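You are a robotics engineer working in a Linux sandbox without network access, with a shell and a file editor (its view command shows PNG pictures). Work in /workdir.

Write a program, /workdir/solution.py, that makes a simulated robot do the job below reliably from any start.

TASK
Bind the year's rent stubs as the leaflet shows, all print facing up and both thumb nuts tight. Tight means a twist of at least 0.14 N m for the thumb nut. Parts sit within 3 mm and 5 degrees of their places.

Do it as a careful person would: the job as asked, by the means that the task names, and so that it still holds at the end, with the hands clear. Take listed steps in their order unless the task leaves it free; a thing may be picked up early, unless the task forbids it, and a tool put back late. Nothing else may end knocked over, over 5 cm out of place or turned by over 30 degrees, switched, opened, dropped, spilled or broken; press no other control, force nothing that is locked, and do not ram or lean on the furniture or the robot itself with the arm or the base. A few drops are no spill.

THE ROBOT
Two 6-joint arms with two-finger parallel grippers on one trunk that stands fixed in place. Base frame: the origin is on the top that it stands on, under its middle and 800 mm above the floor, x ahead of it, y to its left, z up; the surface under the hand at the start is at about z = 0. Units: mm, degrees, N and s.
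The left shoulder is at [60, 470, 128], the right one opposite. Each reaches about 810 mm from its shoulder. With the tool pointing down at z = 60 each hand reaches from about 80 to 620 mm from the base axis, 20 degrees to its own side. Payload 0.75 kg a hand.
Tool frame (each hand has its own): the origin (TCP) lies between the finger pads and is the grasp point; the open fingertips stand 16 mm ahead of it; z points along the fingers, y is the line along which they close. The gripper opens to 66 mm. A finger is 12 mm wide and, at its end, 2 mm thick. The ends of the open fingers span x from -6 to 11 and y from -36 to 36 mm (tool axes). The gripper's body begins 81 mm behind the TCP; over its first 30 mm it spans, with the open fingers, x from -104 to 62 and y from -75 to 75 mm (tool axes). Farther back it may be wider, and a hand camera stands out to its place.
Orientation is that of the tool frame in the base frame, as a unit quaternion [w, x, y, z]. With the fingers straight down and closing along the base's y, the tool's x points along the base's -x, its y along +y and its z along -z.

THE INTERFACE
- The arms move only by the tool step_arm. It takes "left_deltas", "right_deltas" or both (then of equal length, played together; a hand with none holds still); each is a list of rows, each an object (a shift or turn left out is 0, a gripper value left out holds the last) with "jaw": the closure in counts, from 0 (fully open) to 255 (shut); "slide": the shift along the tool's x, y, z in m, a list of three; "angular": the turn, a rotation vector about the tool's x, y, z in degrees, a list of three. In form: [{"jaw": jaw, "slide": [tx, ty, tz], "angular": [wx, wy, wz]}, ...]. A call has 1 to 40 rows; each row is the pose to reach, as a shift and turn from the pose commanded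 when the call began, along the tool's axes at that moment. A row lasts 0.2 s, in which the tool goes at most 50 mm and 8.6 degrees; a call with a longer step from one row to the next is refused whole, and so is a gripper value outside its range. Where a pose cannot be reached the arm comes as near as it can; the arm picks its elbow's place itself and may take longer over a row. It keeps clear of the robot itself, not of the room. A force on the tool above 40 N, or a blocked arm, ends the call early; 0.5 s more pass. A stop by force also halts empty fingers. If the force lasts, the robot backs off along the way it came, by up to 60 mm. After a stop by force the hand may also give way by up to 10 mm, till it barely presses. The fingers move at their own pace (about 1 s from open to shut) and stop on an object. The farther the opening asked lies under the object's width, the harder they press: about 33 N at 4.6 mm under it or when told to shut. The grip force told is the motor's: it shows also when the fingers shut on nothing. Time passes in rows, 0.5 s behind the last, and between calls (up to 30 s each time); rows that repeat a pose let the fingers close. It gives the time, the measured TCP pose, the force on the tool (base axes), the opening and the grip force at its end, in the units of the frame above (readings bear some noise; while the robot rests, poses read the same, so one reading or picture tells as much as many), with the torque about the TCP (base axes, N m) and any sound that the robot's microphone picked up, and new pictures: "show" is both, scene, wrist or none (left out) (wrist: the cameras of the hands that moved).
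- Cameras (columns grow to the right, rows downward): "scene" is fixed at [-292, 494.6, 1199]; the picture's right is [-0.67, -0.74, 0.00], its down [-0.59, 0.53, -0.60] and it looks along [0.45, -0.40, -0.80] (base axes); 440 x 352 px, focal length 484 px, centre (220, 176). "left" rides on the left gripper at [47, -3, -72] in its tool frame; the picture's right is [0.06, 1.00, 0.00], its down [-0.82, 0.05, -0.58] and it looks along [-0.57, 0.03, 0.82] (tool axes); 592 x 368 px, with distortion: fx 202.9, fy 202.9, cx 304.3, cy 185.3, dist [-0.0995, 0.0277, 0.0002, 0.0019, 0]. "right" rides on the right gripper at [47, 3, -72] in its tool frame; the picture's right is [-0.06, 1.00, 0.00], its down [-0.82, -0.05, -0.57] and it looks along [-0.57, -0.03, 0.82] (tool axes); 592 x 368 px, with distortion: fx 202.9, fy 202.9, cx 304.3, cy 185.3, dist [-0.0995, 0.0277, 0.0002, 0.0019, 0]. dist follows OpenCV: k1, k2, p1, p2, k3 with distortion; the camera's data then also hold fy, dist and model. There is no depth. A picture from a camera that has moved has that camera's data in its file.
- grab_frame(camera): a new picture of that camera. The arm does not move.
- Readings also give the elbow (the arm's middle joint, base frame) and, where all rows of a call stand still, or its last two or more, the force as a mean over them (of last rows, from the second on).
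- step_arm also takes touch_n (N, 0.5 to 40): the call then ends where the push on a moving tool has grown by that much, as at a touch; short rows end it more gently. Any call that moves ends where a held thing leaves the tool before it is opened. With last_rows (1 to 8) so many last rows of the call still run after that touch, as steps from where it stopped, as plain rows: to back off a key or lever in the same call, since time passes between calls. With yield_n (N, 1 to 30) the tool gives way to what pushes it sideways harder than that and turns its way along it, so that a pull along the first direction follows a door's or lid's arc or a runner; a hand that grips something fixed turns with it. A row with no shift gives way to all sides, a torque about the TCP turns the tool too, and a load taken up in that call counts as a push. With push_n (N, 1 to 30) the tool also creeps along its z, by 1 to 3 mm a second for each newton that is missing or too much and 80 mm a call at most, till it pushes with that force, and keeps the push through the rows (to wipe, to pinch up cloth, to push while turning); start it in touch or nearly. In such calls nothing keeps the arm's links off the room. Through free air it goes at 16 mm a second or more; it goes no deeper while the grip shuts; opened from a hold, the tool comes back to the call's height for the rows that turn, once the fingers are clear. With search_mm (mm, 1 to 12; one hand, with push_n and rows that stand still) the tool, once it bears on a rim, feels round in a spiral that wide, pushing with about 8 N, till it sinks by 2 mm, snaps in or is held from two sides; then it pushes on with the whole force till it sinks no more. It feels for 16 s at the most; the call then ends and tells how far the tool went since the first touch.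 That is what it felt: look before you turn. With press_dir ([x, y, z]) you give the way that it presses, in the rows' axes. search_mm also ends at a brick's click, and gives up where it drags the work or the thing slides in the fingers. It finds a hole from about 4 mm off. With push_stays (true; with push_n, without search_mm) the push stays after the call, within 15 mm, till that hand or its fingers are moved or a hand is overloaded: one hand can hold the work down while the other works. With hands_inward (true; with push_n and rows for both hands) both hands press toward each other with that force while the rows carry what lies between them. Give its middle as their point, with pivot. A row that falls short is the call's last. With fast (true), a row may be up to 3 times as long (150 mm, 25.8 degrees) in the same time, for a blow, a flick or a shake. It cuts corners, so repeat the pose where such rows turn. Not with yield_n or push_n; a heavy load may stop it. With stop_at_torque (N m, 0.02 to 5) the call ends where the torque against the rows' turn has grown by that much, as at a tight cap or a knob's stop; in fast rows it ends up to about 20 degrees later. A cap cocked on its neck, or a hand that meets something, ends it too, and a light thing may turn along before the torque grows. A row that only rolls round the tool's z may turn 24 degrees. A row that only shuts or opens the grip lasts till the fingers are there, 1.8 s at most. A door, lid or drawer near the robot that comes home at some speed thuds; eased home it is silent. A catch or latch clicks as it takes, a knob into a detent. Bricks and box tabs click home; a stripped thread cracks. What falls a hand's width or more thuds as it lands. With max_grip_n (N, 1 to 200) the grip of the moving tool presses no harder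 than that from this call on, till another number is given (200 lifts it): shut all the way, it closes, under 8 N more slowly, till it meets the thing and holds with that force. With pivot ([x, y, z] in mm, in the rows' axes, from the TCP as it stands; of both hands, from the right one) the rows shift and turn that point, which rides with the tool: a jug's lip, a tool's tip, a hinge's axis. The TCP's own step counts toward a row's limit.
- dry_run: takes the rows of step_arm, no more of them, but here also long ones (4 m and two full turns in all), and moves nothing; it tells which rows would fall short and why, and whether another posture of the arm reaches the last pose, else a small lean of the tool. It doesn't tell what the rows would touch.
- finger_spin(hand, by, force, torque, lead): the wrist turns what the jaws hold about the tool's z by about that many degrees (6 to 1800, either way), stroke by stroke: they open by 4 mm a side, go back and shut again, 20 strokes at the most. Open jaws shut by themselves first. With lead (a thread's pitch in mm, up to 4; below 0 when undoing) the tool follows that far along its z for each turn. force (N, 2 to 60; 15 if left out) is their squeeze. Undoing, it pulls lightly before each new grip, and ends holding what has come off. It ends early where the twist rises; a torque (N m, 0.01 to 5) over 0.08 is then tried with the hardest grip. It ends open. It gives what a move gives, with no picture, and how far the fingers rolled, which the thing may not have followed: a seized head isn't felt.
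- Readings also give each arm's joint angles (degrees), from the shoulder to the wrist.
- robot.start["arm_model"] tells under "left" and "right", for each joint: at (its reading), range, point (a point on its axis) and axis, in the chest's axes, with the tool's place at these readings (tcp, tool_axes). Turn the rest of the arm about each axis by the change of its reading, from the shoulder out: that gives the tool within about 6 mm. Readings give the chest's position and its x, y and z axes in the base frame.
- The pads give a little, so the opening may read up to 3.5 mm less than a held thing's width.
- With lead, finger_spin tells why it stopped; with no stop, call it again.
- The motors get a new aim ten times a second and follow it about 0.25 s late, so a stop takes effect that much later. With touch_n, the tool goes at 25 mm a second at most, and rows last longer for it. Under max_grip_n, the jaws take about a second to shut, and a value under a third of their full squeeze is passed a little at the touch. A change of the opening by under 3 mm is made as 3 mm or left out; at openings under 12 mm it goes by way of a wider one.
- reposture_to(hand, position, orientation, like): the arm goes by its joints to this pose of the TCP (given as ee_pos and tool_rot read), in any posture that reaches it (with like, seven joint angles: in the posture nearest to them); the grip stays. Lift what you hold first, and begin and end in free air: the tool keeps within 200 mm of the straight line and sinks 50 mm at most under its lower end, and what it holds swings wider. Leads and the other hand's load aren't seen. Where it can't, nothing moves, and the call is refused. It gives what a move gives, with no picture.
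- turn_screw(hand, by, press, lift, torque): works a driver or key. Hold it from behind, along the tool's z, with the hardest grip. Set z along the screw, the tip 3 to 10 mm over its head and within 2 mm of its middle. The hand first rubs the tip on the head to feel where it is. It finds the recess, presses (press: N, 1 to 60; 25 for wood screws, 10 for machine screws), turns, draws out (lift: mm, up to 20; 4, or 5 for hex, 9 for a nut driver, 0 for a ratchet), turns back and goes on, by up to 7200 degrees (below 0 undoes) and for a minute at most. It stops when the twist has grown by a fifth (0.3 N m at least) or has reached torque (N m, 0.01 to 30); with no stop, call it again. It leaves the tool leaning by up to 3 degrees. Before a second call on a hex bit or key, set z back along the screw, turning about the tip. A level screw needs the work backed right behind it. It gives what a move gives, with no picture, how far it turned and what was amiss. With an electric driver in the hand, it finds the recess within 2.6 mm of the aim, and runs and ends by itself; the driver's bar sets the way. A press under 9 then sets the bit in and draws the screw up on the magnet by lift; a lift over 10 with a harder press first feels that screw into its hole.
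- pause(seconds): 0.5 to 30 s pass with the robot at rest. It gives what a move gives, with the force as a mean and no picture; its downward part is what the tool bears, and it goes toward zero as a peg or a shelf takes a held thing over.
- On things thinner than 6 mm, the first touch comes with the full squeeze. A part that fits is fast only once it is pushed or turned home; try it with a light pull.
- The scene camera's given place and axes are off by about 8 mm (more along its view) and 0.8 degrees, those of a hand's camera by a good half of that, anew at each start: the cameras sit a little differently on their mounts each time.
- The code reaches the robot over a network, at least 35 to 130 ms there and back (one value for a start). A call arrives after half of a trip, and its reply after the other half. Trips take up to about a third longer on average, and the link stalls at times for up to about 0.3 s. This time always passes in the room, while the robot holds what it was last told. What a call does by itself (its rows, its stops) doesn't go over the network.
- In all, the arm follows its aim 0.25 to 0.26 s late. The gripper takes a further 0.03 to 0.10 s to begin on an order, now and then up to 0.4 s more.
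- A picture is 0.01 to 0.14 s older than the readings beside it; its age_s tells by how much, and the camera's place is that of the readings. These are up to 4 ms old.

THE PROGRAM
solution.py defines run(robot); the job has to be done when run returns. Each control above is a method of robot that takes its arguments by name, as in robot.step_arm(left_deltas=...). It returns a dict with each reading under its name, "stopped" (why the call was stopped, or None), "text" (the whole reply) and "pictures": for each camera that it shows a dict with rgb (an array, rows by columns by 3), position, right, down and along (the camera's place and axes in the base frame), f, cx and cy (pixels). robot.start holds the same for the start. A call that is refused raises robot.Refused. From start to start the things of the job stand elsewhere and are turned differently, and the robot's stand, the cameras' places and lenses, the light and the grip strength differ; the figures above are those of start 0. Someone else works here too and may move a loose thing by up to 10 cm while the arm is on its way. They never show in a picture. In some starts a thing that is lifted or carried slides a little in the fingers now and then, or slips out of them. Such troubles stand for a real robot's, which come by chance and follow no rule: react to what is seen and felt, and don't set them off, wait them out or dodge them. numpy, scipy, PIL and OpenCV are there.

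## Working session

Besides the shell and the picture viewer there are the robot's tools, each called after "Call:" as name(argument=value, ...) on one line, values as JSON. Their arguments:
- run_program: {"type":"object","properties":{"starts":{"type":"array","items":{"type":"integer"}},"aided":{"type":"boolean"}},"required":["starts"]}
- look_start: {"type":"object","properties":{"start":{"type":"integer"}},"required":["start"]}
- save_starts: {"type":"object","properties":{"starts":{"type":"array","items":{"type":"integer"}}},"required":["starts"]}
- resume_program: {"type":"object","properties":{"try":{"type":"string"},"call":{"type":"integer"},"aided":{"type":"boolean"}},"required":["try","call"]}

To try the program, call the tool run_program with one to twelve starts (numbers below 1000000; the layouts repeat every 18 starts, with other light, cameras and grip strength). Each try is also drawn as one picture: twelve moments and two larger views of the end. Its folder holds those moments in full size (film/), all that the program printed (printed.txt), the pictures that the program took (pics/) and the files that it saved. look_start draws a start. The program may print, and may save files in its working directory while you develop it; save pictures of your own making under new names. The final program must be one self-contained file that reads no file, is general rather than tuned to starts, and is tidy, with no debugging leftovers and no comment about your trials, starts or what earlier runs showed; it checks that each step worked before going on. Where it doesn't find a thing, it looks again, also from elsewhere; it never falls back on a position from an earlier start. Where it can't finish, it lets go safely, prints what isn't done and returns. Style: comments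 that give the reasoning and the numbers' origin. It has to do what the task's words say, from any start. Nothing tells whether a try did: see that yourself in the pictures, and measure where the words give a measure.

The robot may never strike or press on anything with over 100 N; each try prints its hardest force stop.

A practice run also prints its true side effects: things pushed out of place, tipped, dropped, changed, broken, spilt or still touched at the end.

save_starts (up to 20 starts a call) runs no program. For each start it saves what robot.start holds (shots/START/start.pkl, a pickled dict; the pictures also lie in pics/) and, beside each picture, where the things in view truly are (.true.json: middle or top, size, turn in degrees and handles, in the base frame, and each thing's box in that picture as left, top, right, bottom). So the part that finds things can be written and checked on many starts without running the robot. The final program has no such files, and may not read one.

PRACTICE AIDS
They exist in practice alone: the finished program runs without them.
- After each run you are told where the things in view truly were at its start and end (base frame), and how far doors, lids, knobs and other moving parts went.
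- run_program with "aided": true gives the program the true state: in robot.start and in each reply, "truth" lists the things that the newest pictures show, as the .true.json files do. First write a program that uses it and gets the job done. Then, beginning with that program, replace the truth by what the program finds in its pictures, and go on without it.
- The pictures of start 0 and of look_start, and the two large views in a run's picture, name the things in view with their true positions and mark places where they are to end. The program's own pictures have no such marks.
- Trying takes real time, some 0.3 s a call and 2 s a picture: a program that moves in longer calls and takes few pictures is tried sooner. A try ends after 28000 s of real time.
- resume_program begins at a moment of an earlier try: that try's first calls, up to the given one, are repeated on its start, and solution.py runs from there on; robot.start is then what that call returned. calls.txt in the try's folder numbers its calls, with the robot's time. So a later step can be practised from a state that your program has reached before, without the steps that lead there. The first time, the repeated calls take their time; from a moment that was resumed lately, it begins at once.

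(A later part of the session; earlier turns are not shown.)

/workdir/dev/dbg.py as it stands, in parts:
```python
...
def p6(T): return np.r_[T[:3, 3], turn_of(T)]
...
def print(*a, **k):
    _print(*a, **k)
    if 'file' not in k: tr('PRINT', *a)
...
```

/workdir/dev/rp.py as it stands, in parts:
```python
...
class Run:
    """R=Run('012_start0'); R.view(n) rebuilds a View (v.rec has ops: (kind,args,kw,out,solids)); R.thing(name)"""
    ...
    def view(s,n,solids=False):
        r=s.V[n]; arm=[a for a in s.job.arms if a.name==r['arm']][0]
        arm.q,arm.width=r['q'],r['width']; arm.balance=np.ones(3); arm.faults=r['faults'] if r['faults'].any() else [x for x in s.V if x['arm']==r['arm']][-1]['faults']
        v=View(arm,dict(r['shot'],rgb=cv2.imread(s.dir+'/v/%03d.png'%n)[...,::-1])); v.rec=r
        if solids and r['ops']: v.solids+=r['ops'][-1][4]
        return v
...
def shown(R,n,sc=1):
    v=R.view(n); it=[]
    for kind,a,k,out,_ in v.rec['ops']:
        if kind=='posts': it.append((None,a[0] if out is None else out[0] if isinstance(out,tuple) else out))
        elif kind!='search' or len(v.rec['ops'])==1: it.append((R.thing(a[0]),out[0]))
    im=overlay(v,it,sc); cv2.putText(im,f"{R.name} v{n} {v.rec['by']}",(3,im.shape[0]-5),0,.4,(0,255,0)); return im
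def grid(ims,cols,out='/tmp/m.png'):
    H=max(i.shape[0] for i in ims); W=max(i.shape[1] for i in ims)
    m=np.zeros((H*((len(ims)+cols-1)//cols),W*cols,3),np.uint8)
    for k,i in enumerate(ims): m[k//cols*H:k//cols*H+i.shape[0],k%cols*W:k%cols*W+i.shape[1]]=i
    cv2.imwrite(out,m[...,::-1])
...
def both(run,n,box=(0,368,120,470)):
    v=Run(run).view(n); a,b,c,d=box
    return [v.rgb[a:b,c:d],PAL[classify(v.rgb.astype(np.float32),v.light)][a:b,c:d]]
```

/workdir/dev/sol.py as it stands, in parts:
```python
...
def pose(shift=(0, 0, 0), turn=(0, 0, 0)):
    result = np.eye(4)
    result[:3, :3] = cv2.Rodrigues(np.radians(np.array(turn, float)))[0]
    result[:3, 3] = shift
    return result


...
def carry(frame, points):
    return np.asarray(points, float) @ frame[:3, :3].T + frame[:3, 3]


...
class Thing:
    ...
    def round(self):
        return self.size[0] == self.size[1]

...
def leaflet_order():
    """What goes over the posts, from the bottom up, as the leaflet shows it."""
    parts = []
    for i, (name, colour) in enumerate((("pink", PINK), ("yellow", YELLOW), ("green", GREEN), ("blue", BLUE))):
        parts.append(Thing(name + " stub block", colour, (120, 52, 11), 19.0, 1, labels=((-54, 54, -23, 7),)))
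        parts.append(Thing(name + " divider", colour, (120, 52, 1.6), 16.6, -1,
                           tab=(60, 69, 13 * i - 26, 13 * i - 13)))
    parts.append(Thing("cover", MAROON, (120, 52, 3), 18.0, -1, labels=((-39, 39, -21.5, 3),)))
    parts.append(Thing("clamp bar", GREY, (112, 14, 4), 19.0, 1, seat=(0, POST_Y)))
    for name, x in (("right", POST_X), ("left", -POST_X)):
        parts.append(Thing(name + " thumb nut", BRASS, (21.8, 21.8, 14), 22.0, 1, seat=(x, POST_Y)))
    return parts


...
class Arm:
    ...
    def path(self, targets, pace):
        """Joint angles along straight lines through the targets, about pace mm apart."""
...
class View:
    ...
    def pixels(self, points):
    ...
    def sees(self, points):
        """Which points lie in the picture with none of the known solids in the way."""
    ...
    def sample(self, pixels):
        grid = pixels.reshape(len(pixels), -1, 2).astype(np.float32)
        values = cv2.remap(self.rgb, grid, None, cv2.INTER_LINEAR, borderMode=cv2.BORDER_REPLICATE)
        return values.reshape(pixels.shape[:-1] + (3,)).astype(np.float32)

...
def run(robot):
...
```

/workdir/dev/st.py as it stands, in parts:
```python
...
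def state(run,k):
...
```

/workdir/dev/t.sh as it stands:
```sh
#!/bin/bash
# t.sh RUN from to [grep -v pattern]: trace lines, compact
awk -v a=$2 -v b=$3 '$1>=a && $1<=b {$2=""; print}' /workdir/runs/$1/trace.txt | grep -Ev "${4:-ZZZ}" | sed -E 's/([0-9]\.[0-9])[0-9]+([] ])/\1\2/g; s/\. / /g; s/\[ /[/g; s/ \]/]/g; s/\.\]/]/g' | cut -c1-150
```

View /tmp/m.png

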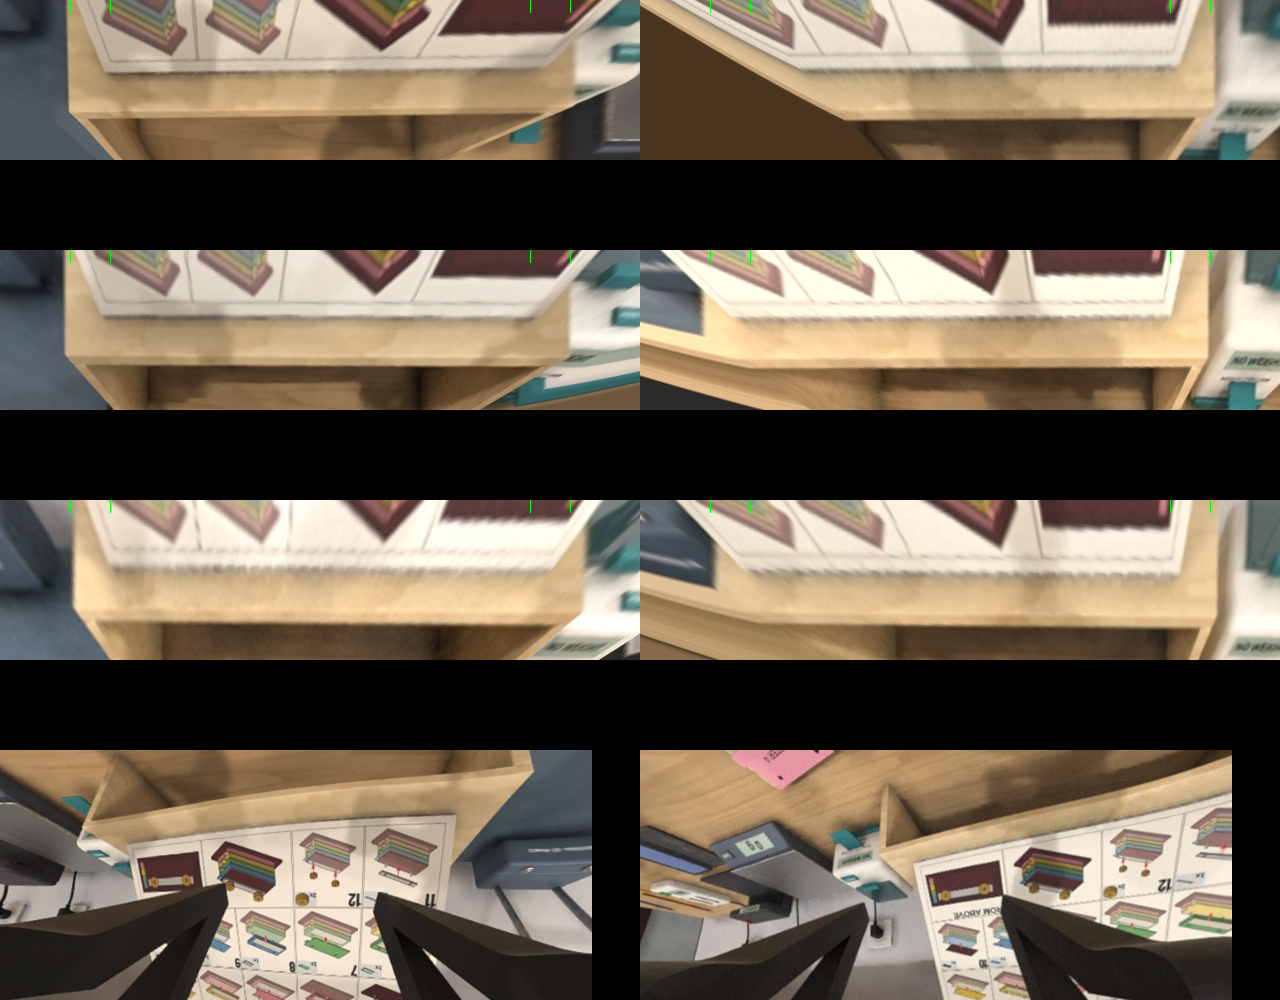

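```bash
cd /workdir && cat >> dev/rp.py <<'E'
def at(run,c,over=False,box=(0,300,150,450),sc=1):
    R=Run(run); n=[n for n,x in enumerate(R.V) if x['call']>=c][0]; a,b,d,e=np.array(box)*sc
    im=(shown(R,n,sc) if over else cv2.resize(R.view(n).rgb,None,fx=sc,fy=sc))[a:b,d:e].copy(); cv2.putText(im,f'{run[4:]} v{n} c{R.V[n]["call"]}',(3,b-a-5),0,.45,(0,255,0)); return im
E
rm /tmp/m.png; python - <<'E'
import sys; sys.path.insert(0,'/workdir/dev')
from rp import *
b=(0,260,180,420)
grid([at('032_start10',587,1,b),both('032_start10',148,b)[1],at('032_start7',645,1,b),at('032_start7',720,0,b),at('032_start7',724,0,b),at('032_start7',860,0,b),
 at('032_start11',664,0,b),at('032_start11',584,0,b),at('032_start11',374,0,b),at('032_start11',415,0,b),at('032_start11',445,1,b),at('032_start8',673,1,b)],6)
E
```

```text
(no output)
```

View /tmp/m.png

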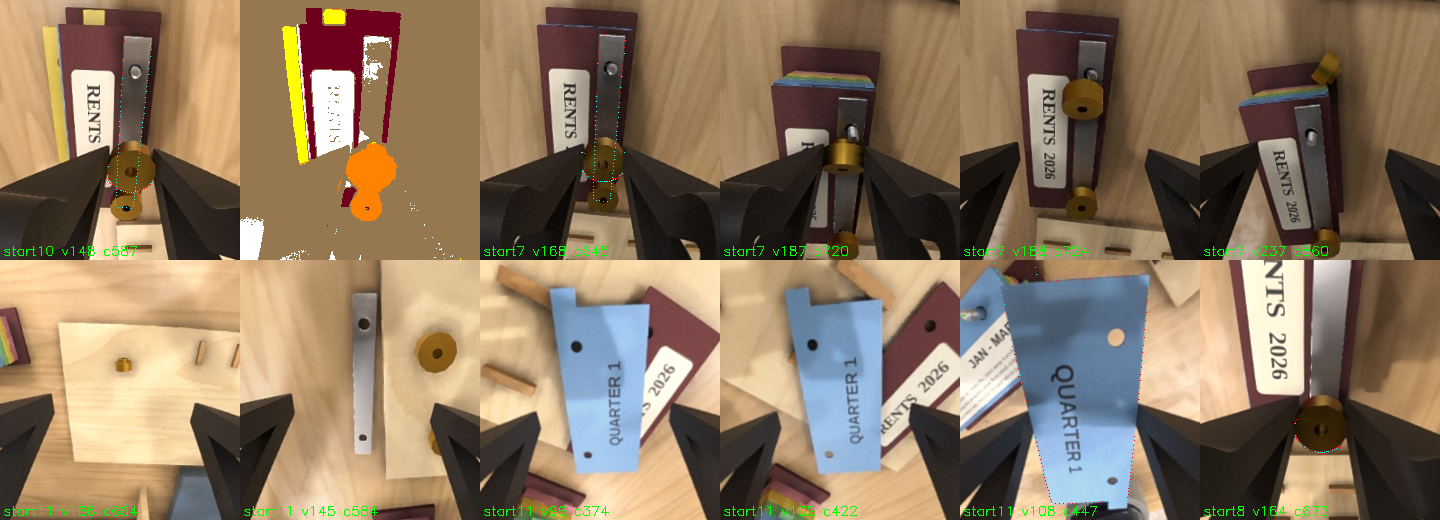

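```bash
cd /workdir && cat > /tmp/j.py <<'E'
import sys; sys.path.insert(0,'/workdir/dev')
from st import *
import glob,re
def ab(v,f,rect):
    x,y=np.mgrid[rect[0]:rect[1]:1.5,rect[2]:rect[3]:1.5]; p=carry(f,np.stack([x,y,0*x],-1)); c=np.log(v.sample(v.pixels(p))[v.sees(p)]+2)
    return '%.2f/%.2f(%d)'%(*np.percentile(c[:,0]-c[:,2],[50,90]),np.exp(np.median(c[:,1])))
for run in sorted(glob.glob('runs/03[12]_*')):
    run=run[5:]; R,job=state(run,2); o=[]
    for by in ('take','regard<take','regard<thread','regard<engage'):
        n=[n for n,r in enumerate(R.V) if (by.split('<')[0] in r['by']) and any(x[0]=='fit' and x[1][0]=='clamp bar' for x in r['ops'])][('take','regard<take','regard<thread','regard<engage').index(by)-1 if by!='take' else 0]
        f=[x for x in R.V[n]['ops'] if x[0]=='fit'][0][3]; v=R.view(n); o.append(ab(v,f[0],(-30,30,-4,4))+'s%.1f'%f[1])
        if by=='take': o.append('bd '+ab(v,f[0],(-15,15,12,25)))
    n=[n for n,r in enumerate(R.V) if r['stack']==12 and any(x[0]=='fit' and x[1][0]=='clamp bar' for x in r['ops'])]
    if n: v=R.view(n[0]); o.append('on '+ab(v,v.rec['back']@pose((0,15,57.4)),(-34,-10,-4,4))+' lab '+ab(v,v.rec['back']@pose((0,0,53.4)),(-34,0,-20,-16)))
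    print(run[4:],*o,[p6(c)[[0,1,5]].round(1).tolist() for c in job.corrections.values()])
E
python /tmp/j.py; dev/t.sh 032_start11 440 462 "CHOICE|move.*F \[[^]]*, -?[0-4]\.[0-9]\]"
```

```text
start1 0.06/0.08(111)s1.0 bd 0.45/0.47(128) 0.04/0.06(85)s0.9 0.06/0.15(69)s0.6 0.05/0.14(81)s0.9 on 0.06/0.11(104) lab 0.12/0.52(208) [[-0.5, 0.4, -0.2], [-0.3, -0.1, -0.2]]
start2 0.03/0.08(138)s1.0 bd 0.43/0.49(138) 0.03/0.06(110)s1.0 0.08/0.16(48)s0.6 0.02/0.13(88)s0.9 on 0.03/0.04(118) lab 0.07/0.13(247) [[-0.6, 0.7, -0.0], [0.2, 0.1, -0.2]]
start3 0.05/0.09(101)s1.0 bd 0.44/0.47(137) 0.05/0.09(72)s0.9 0.03/0.11(54)s0.6 0.04/0.09(76)s0.9 on 0.08/0.11(115) lab 0.10/0.13(230) [[-0.8, 0.1, -0.3], [-0.1, -0.2, -0.1]]
start5 0.06/0.09(118)s1.0 bd 0.41/0.45(171) 0.04/0.07(88)s1.0 0.07/0.18(61)s0.6 0.08/0.16(71)s0.9 on 0.09/0.12(111) lab 0.01/0.25(250) [[-0.5, 0.7, -0.2], [-0.3, 0.1, -0.8]]
start6 0.05/0.07(170)s1.0 bd 0.40/0.44(196) 0.05/0.07(115)s0.8 0.10/0.17(61)s0.6 0.06/0.16(125)s0.9 [[-1.2, 0.3, 0.2], [0.2, 0.0, -0.4]]
start9 0.09/0.11(138)s1.0 bd 0.43/0.46(147) 0.06/0.09(125)s1.0 0.08/0.15(68)s0.7 0.07/0.11(121)s1.0 on 0.03/0.08(142) lab 0.06/0.06(257) [[-0.3, -0.7, -0.3], [0.3, 0.3, -0.7]]
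start10 0.14/0.16(141)s1.0 bd 0.45/0.49(168) 0.12/0.18(118)s0.8 0.11/0.17(104)s0.8 0.13/0.20(100)s0.9 on 0.29/0.32(69) lab 0.15/0.16(243) [[-0.3, -0.7, 0.0], [0.6, -0.5, -0.3]]
start11 0.12/0.14(135)s1.0 bd 0.48/0.53(142) 0.10/0.13(104)s0.9 0.08/0.19(92)s0.9 0.16/0.21(72)s0.7 [[-0.5, 0.1, -0.3], [0.6, 0.3, -0.5]]
start7 0.05/0.07(94)s1.0 bd 0.45/0.48(125) 0.03/0.06(75)s0.9 0.03/0.06(80)s0.9 0.01/0.08(69)s0.8 on 0.08/0.11(55) lab 0.15/0.28(196) [[-1.1, -0.3, -0.2], [0.3, -0.0, -0.7]]
start8 0.07/0.08(143)s1.0 bd 0.46/0.50(156) 0.09/0.16(70)s0.9 0.05/0.08(140)s0.9 0.11/0.14(76)s0.7 on 0.07/0.09(118) lab 0.16/0.18(243) [[-0.2, 0.3, -0.3], [0.4, 0.1, -0.8]]
440  v106 fit blue divider z 99.4 d [-0.1 0.0 0.0 -0.2 -0.2 0.0] share 0.86
440  v106 posts [-0.5 -0.4 0.6] [0.5 0.6]
443  move r [206 10 86] err [0.5 0.1 3.8 0.1 -0.1 0.2] F [0.5, 3.5, 8.0] w 51.4
444  v107 fit blue divider z 76.5 d [0.1 -0.0 0.0 0.5 0.2 -0.0] share 0.91
444  SUNK blue divider -0.4
447  v108 fit blue divider z 96.3 d [-0.1 0.1 0.1 -0.5 -0.1 0.0] share 0.88
447  v108 posts [-0.4 -0.7 0.4] [0.4 0.6]
450  move r [206 9 86] err [0.2 0.4 3.6 0.0 0.0 -0.1] F [0.8, 3.6, 9.1] w 51.4
451  v109 fit blue divider z 76.5 d [0.1 -0.1 0.1 1.2 0.3 -0.1] share 0.90
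451  SUNK blue divider -0.4
454  v110 fit blue divider z 98.1 d [-0.1 0.1 0.1 -0.2 -0.2 0.0] share 0.87
454  v110 posts [-2.2 0.0 0.7] [0.4 0.6]
457  move r [206 12 86] err [0.0 0.1 3.7 0.0 -0.0 -0.0] F [1.7, 6.1, 8.1] w 51.4
458  v111 fit blue divider z 76.6 d [0.1 -0.0 0.2 1.0 0.3 -0.0] share 0.92
458  SUNK blue divider -0.6
461  v112 fit blue divider z 99.7 d [-0.1 0.0 0.1 -0.2 -0.1 0.0] share 0.88
461  v112 posts [0.9 -0.2 0.5] [0.5 0.6]
```

```bash
cd /workdir && wc -l src/*.py && cat mk.sh && cat src/a_head.py src/b_things.py
```

```text
   81 src/a_head.py
  133 src/b_things.py
  241 src/c_arm.py
  243 src/d_vision.py
  673 src/e_job.py
 1371 total
#!/bin/bash
# builds dev/sol.py (clean) and solution.py (with dev/dbg.py unless "final")
cd /workdir; cat src/[a-z]_*.py > dev/sol.py
if [ "$1" = final ]; then cp dev/sol.py solution.py; else cat dev/sol.py dev/dbg.py $1 > solution.py; fi
python -m py_compile solution.py
"""Binds the year's rent stubs."""

from contextlib import suppress
from dataclasses import dataclass, replace
from itertools import product

import cv2
import numpy as np
from numpy.linalg import inv, norm
from scipy.optimize import least_squares
from scipy.spatial.transform import Rotation


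class Stuck(Exception):
    """A step has failed for good; the message says which."""


class Dropped(Exception):
    """What a hand was carrying has left its fingers."""


# ---------------------------------------------------------------- geometry
# Poses are 4 x 4 matrices. Lengths are in mm and angles in degrees.

def pose(shift=(0, 0, 0), turn=(0, 0, 0)):
    result = np.eye(4)
    result[:3, :3] = cv2.Rodrigues(np.radians(np.array(turn, float)))[0]
    result[:3, 3] = shift
    return result


def turn_of(frame):
    """The rotation vector of a pose."""
    return Rotation.from_matrix(frame[:3, :3]).as_rotvec(degrees=True)


def gap(start, end):
    """Shift and turn from one pose to another, in the base's axes."""
    return np.r_[end[:3, 3] - start[:3, 3], turn_of(end[:3, :3] @ start[:3, :3].T)]


def nudged(frame, shift=(0, 0, 0), turn=(0, 0, 0)):
    """A pose shifted, and turned about its own origin, in the base's axes."""
    result = pose(turn=turn) @ frame
    result[:3, 3] = frame[:3, 3] + shift
    return result


def level(x, y, z, yaw):
    return pose((x, y, z), (0, 0, yaw))


def yaw_of(frame):
    return np.degrees(np.arctan2(frame[1, 0], frame[0, 0]))


def wrapped(angle):
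    return (angle + 180) % 360 - 180


def carry(frame, points):
    return np.asarray(points, float) @ frame[:3, :3].T + frame[:3, 3]


def unit(vectors):
    return vectors / (norm(vectors, axis=-1, keepdims=True) + 1e-12)


def box(frame, low, high):
    """A box as a solid: rows [n, d] such that n.p + d <= 0 holds inside."""
    return np.c_[np.r_[np.eye(3), -np.eye(3)], np.r_[np.negative(high), low]] @ inv(frame)


def meet(points, solids):
    """Whether any of the points lies in any of the solids."""
    return any((points @ solid[:, :3].T + solid[:, 3] < 0).all(1).any() for solid in solids)


DOWN = pose(turn=(0, 180, 0))   # the tool pointing down, seen from a level frame
HALF_TURN = pose(turn=(0, 0, 180))


# -------------------------------------------------------------- the things
# Sizes were measured in the hand cameras' pictures. A thing's frame lies in the
# middle of its top face, x along it, y toward its holes.

WOOD, GREY, PINK, MAROON, YELLOW, BRASS, GREEN, BLUE = range(8)

BOARD_TOP = 8.0
POST_X, POST_Y = 40.0, 15.0     # posts and holes lie at (+-POST_X, POST_Y)
POST_LENGTH = 69.0              # above the back
NUT_SLIDE, PITCH = 7.4, 0.8     # a nut slides so far down its post, then the M5 thread takes it
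TIPS = np.array([(x, POST_Y, POST_LENGTH) for x in (-POST_X, POST_X)])


@dataclass(eq=False)
class Thing:
    name: str
    colour: int
    size: tuple                 # length, width, thickness
    top: float                  # height of its top face where it is laid out
    side: int                   # laid out left (1) or right (-1) of the binder
    labels: tuple = ()          # white or grey fields: x from, x to, y from, y to
    tab: tuple = None           # index tab, likewise
    seat: tuple = (0, 0)        # where its middle belongs, over the back
    pose: np.ndarray = None     # where it was last seen

    @property
    def outline(self):
        length, width, _ = self.size
        return -length / 2, length / 2, -width / 2, width / 2

    @property
    def round(self):
        return self.size[0] == self.size[1]

    @property
    def lies_level(self):
        """Whether it lies as flat and as high as it was laid out."""
        return abs(self.pose[2, 3] - self.top) < 4 and self.pose[2, 2] > np.cos(np.radians(3))

    @property
    def hues(self):
        """Its colour, and the one that it passes for in odd light."""
        return next((pair for pair in ((PINK, MAROON), (YELLOW, BRASS)) if self.colour in pair), (self.colour,))

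    @property
    def yaws(self):
        """The turns worth telling apart in a first search."""
        half = 0 if self.round else 180 if self.labels or self.tab else 90
        return -90 + np.arange(-half, half + 1, 6)

    @property
    def holes(self):
        """Their lower ends."""
        holes = (TIPS - (*self.seat, 0)) * (1, 1, 0) - (0, 0, self.size[2])
        return holes[abs(holes[:, 0]) < self.size[0] / 2]

    def corners(self):
        x0, x1, y0, y1 = self.outline
        return np.array([(x, y, 0) for x in (x0, x1) for y in (y0, y1)])

    def solid(self, frame, margin):
        length, width, thickness = self.size
        return box(frame, np.array([-length / 2, -width / 2, -thickness]) - margin,
                   np.array([length / 2, width / 2, 0]) + margin)

    def colours_at(self, x, y):
        """Its look from above, with a rim of wood; -1 where anything may show."""
        def outside(rect):
            return np.max([rect[0] - x, x - rect[1], rect[2] - y, y - rect[3]], axis=0)
        away = np.hypot(x, y) - self.size[0] / 2 if self.round else outside(self.outline)
        if self.tab:
            away = np.minimum(away, outside(self.tab))
        # Seen at a slant, the side faces cover the ground next to the outline.
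        skirt = self.size[2] / 2
        colours = np.where((away > skirt) & (away < skirt + 8), WOOD, -1)
        colours[away <= 0] = self.colour
        for label in self.labels:
            colours[outside(label) <= 0] = GREY
        return colours

    def edges(self, eye):
        """Points where its colour ends as seen from eye, and the outward normals."""
        if self.round:
            angles = np.radians(np.arange(0, 360, 5))
            normals = np.c_[np.cos(angles), np.sin(angles), 0 * angles]
            normals = normals[normals @ eye < self.size[0]]     # a nut's side mirrors other colours
            return normals * self.size[0] / 2, normals
        points, normals = border(self.outline)
        if self.tab:
            clear = (normals[:, 0] < 1) | (points[:, 1] < self.tab[2] - 2) | (points[:, 1] > self.tab[3] + 2)
            tab_points, tab_normals = border(self.tab)
            free = tab_normals[:, 0] > -1
            points, normals = np.r_[points[clear], tab_points[free]], np.r_[normals[clear], tab_normals[free]]
        # A side that faces the eye has the same colour and ends at its lower edge.
        points[((eye - points) * normals).sum(1) > 0, 2] = -self.size[2]
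        for label in self.labels:
            label_points, label_normals = border(label)
            points, normals = np.r_[points, label_points], np.r_[normals, -label_normals]
        return points, normals


class LeafletFoot(Thing):
    """The leaflet's white lower margin, with the riser's wood before it and beside it."""

    def colours_at(self, x, y):
        colours = np.where((y > -20) & (y < 8) & (abs(x) < self.size[0] / 2 + 16), WOOD, -1)
        colours[(y >= 0) & (y < 8) & (abs(x) < self.size[0] / 2)] = GREY
        return colours


def border(rect):
    """Points round a rectangle, clear of its blurred corners, and their outward normals."""
    x0, x1, y0, y1 = rect
    xs, ys = (np.linspace(a + 2.5, b - 2.5, int((b - a) / 3)) for a, b in ((x0, x1), (y0, y1)))
    rows = [(x, y, 0, 0, n, 0) for y, n in ((y0, -1), (y1, 1)) for x in xs]
    rows += [(x, y, 0, n, 0, 0) for x, n in ((x0, -1), (x1, 1)) for y in ys]
    return np.hsplit(np.array(rows, float), 2)


def leaflet_order():
    """What goes over the posts, from the bottom up, as the leaflet shows it."""
    parts = []
    for i, (name, colour) in enumerate((("pink", PINK), ("yellow", YELLOW), ("green", GREEN), ("blue", BLUE))):
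        parts.append(Thing(name + " stub block", colour, (120, 52, 11), 19.0, 1, labels=((-54, 54, -23, 7),)))
        parts.append(Thing(name + " divider", colour, (120, 52, 1.6), 16.6, -1,
                           tab=(60, 69, 13 * i - 26, 13 * i - 13)))
    parts.append(Thing("cover", MAROON, (120, 52, 3), 18.0, -1, labels=((-39, 39, -21.5, 3),)))
    parts.append(Thing("clamp bar", GREY, (112, 14, 4), 19.0, 1, seat=(0, POST_Y)))
    for name, x in (("right", POST_X), ("left", -POST_X)):
        parts.append(Thing(name + " thumb nut", BRASS, (21.8, 21.8, 14), 22.0, 1, seat=(x, POST_Y)))
    return parts
```

```bash
cd /workdir && cat src/c_arm.py
```

```text
# ----------------------------------------------------------------- the arms

JOINTS = [0, 1, 3, 4, 5, 6]     # the third of the seven readings is no joint
OPENING = 66.0
FINGERTIP = 16.0                # from the TCP along the tool
TRAVEL_HEIGHT = 120.0           # of the TCP: what it holds clears the posts by over 20 mm

# How the true arm differs from its readings, and how much to expect of each: joint
# offsets, sag per unit of lever, shift of its foot, shift and turn of its camera.
OFFSETS, SAG, FOOT, LENS_SHIFT, LENS_TURN = np.split(np.arange(19), [6, 10, 13, 16])
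FAULT_SPREAD = np.r_[1.5, 1.5, 1.5, 3, 3, 4, [0.1] * 4, [6] * 3, [5] * 3, [0.5] * 3]

# Friction keeps a joint still till its aim is PLAY degrees from it (measured by stepping each
# joint to and fro). Gravity shifts that band by BIAS, and by DROOP per unit of lever.
PLAY = np.array([0.26, 0.62, 0.45, 0.08, 0.1, 0.32])
BIAS = np.array([0, 0.25, -0.55, 0, -0.1, 0])
DROOP = np.array([0, 0.16, 0, 0, 0, 0])
LEAD = np.array([BIAS - PLAY, BIAS + PLAY])         # aim less reading, going down and going up


class Arm:
    """One arm, steered by the true pose of its tool rather than by its readings."""

    def __init__(self, robot, name, pair):
        self.robot, self.name, self.pair = robot, name, pair
        self.side = 1 if name == "left" else -1
        start, model = robot.start, robot.start["arm_model"][name]
        chest = pose(start["chest position"])
        chest[:3, :3] = Rotation.from_matrix(np.transpose(start["chest axes"])).as_matrix()
        self.rest = np.array(model["at"])[JOINTS]
        self.limits = np.array(model["range"])[JOINTS]
        self.pivots = carry(chest, model["point"])[JOINTS]
        self.axes = unit(np.array(model["axis"])[JOINTS]) @ chest[:3, :3].T
        self.rest_tool = chest @ pose(model["tcp"], turn_of(np.transpose(model["tool_axes"])))
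        self.clockwise = np.sign(self.axes[5] @ self.rest_tool[:3, 2])      # the last joint's sense
        shot = start["pictures"][name]
        lens_axes = np.transpose([shot["right"], shot["down"], shot["along"]])
        self.lens = inv(self.rest_tool) @ pose(shot["position"], turn_of(lens_axes))
        self.faults = np.zeros(len(FAULT_SPREAD))
        self.lead = LEAD.copy()
        self.idle = []                      # twists read while the wrist rolled clockwise without load
        self.balance = None                 # its camera's white balance
        self.lack = self.sense = None       # of each joint in the last move
        self.held = self.grip = None        # a thing and its pose in the tool
        self.read(start)
        self.aim, self.aim_known = self.aim_for(self.q, 0), False

    def read(self, reply):
        """Joint angles come rounded to 0.1 degree, a millimetre at the tool; the pose refines them."""
        q = np.array(reply[self.name + "_joint angles"])[JOINTS]
        w, x, y, z = reply[self.name + "_tool_rot"]
        told = pose(reply[self.name + "_ee_pos"], Rotation.from_quat([x, y, z, w]).as_rotvec(degrees=True))
        tool, jacobian = self.chain(q)
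        self.q = q + np.linalg.solve(jacobian.T @ jacobian + np.eye(6), jacobian.T @ gap(tool, told))
        self.width = reply[self.name + "_width"]
        self.push, self.twist = reply[self.name + "_force"][2], -told[:3, 2] @ reply[self.name + "_ft_torque"]

    def chain(self, q):
        """The tool of a faultless arm, and its shift and turn per degree of each joint."""
        frame, axes, pivots = np.eye(4), [], []
        for axis, pivot, angle in zip(self.axes, self.pivots, q - self.rest):
            axes.append(frame[:3, :3] @ axis)
            pivots.append(carry(frame, pivot))
            joint = pose(turn=axis * angle)
            joint[:3, 3] = pivot - joint[:3, :3] @ pivot
            frame = frame @ joint
        tool = frame @ self.rest_tool
        return tool, np.c_[np.radians(np.cross(axes, tool[:3, 3] - pivots)), axes].T

    def true_chain(self, q):
        bent = q + self.faults[OFFSETS]
        bent[1:5] += self.faults[SAG] * self.chain(q)[1][2, 1:5]
        tool, jacobian = self.chain(bent)
        return nudged(tool, self.faults[FOOT]), jacobian

    @property
    def tool(self):
        return self.true_chain(self.q)[0]

    @property
    def wrist(self):
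        """How far the tool is rolled clockwise from the middle of its range."""
        return self.clockwise * self.q[5]

    @property
    def mount(self):
        return nudged(self.lens, self.faults[LENS_SHIFT], self.faults[LENS_TURN])

    def joints_for(self, target, q):
        """The readings, near q, at which the tool truly is at target."""
        for _ in range(25):
            tool, jacobian = self.true_chain(q)
            step = np.linalg.solve(jacobian.T @ jacobian + 1e-4 * np.eye(6), jacobian.T @ gap(tool, target))
            q = q + step / max(1, abs(step).max() / 20)
            if abs(step).max() < 0.02:
                break
        return q

    def room(self, target):
        """How many degrees the joints have to spare at target; below 0 if it is out of reach."""
        q = wrapped(self.joints_for(target, self.rest))
        if norm(gap(self.true_chain(q)[0], target)) > 0.5 or q[2] < 25:    # the elbow is straight at 11
            return -1
        return min((q - self.limits[:, 0]).min(), (self.limits[:, 1] - q).min())

    def call(self, control, **arguments):
        reply = getattr(self.robot, control)(**arguments)
        self.read(reply)
        return reply

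    def step(self, rows, **options):
        """False if the call was cut short; both arms then hold the poses that they have."""
        reply = self.call("step_arm", **{self.name + "_deltas": rows}, **options)
        cut_short = reply["stopped"] or "out of reach" in reply["text"]
        if cut_short:
            for arm in self.pair:
                arm.read(reply)
                arm.aim, arm.aim_known = arm.aim_for(arm.q, 0), False
        if self.held and not self.has(self.held):
            raise Dropped
        return not cut_short

    def has(self, thing):
        """Whether the fingers are as far apart as the thing is wide; the pads give by up to 3.5 mm."""
        return -4 < self.width - thing.size[1] < 2.5

    def path(self, targets, pace):
        """Joint angles along straight lines through the targets, about pace mm apart."""
        path, start = [self.q], self.tool
        targets = [a for a, b in zip(targets, targets[1:]) if norm(gap(a, b)) > 1] + [targets[-1]]
        for target in targets:
            # Roll and tilt are blended apart, so that the roll goes the way the wrist allows.
            change = inv(start) @ target
            roll = np.degrees(np.arctan2(change[1, 0] - change[0, 1], change[0, 0] + change[1, 1]))
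            tilt = turn_of(change @ pose(turn=(0, 0, -roll)))
            shift = target[:3, 3] - start[:3, 3]
            unrolled = self.joints_for(nudged(start @ pose(turn=tilt), shift), path[-1])[5]
            roll = self.clockwise * (wrapped(unrolled + self.clockwise * roll) - unrolled)
            count = int(max(norm(shift), 4.5 * np.hypot(norm(tilt), roll)) / pace) + 1
            shares = np.arange(1, count + 1) / count
            if count > 1 and target is targets[-1]:     # ease in, or the joints overshoot
                shares = np.r_[shares[:-1], 1 - 0.4 / count, 1 - 0.1 / count, 1]
            for share in shares:
                frame = start @ pose(turn=share * tilt) @ pose(turn=(0, 0, share * roll))
                path.append(self.joints_for(nudged(frame, share * shift), path[-1]))
            start = target

    def aim_for(self, q, sense):
        return q + self.lead.mean(0) + sense * np.ptp(self.lead, axis=0) / 2 + DROOP * self.chain(q)[1][2]

    def reset_aim(self):
        """Rows count from the pose last commanded. At the start and after a stop it has to be set anew."""
        self.aim, self.aim_known = self.aim_for(self.q, 0), True
        tool = self.chain(self.aim)[0]
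        self.call("reposture_to", hand=self.name, position=list(tool[:3, 3]), like=list(np.insert(self.aim, 2, 0)),
                  orientation=list(np.roll(Rotation.from_matrix(tool[:3, :3]).as_quat(), 1)))

    def move(self, *targets, pace=30, opening=None):
        """Goes through the targets, aiming each joint ahead by its play."""
        path, aims = self.path(targets, pace), []
        sense, turned_at = np.zeros(6), path[0]
        for q in path[1:]:
            # A joint that need not move is aimed at the middle of its play, where it keeps still.
            moved = abs(q - turned_at) > 0.03
            sense, turned_at = np.where(moved, np.sign(q - turned_at), sense), np.where(moved, q, turned_at)
            aim = self.aim_for(q, sense)
            last = aims[-1] if aims else self.aim
            stride = gap(self.chain(last)[0], self.chain(aim)[0])
            pieces = int(max(norm(stride[:3]) / 48, norm(stride[3:]) / 8.3)) + 1    # a row's limits
            aims += list(np.linspace(last, aim, pieces + 1)[1:])
        for first in range(0, len(aims), 40):
            origin, batch = inv(self.chain(self.aim)[0]), aims[first:first + 40]
            rows, self.aim = [row(origin @ self.chain(aim)[0]) for aim in batch], batch[-1]
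            if opening is not None:
                rows[0]["jaw"] = jaw_for(opening)
            if not self.step(rows):
                return False
        self.lack, self.sense = path[-1] - self.q, sense
        return True

    def roll(self, q, wrist):
        """Goes to the joint angles q, a few mm away at most, and rolls the tool there by the last joint.

        The other joints creep to their aims meanwhile, so these are put in the middle of their play.
        """
        origin = inv(self.chain(self.aim)[0])
        self.aim = np.r_[self.aim_for(q, 0)[:5], self.aim[5]]
        first, angle = origin @ self.chain(self.aim)[0], wrist - self.clockwise * self.aim[5]
        self.aim[5] = self.clockwise * wrist
        turns = np.linspace(0, angle, int(abs(angle) / 23) + 2)     # a row that only rolls may turn by 24
        return self.step([row(first @ pose(turn=(0, 0, turn))) for turn in turns])

    def learn(self, rate):
        """What a joint lacks after a move in free air teaches its play; at the wrist it is mostly noise."""
        if not self.aim_known:
            return
        sides = np.array([np.where(self.sense < 0, 1, 0.4), np.where(self.sense > 0, 1, 0.4)])
        self.lead += rate * sides * self.lack * (0.8, 1, 0.6, 0.3, 0.3, 0.4)
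        self.lead = self.lead.clip(LEAD - PLAY - 0.2, LEAD + PLAY + 0.2)

    def settle(self, target, across, height, tries=4):
        """Corrects the tool in free air till it is within so many mm of target."""
        for _ in range(tries):
            error = gap(self.tool, target)
            if norm(error[:2]) + 0.5 * abs(error[5]) < across and abs(error[2]) < height or not self.move(target):
                break
            self.learn(0.6)

    def rise(self, height):
        """The pose straight above the tool, at that height at least."""
        return nudged(self.tool, (0, 0, max(0, height - self.tool[2, 3])))

    def travel(self, target, opening=None):
        """Goes up, across and down."""
        if not self.aim_known:
            self.move(self.rise(TRAVEL_HEIGHT))
            self.reset_aim()
        over = nudged(target, (0, 0, max(0, TRAVEL_HEIGHT - target[2, 3])))
        if self.move(self.rise(TRAVEL_HEIGHT), over, target, opening=opening):
            self.learn(0.25)

    def shut(self, force, opening=0):
        self.step([{"jaw": jaw_for(opening)}] * 2, max_grip_n=force)

    def open(self, opening=OPENING):
        self.held = None
        self.step([{"jaw": jaw_for(opening)}])

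    def look(self):
        return View(self, self.robot.grab_frame(camera=self.name)["pictures"][self.name])


def row(change):
    return {"slide": list(change[:3, 3] / 1000), "angular": list(turn_of(change))}


def jaw_for(opening):
    return int(round(255 * (1 - min(opening, OPENING) / OPENING)))
```

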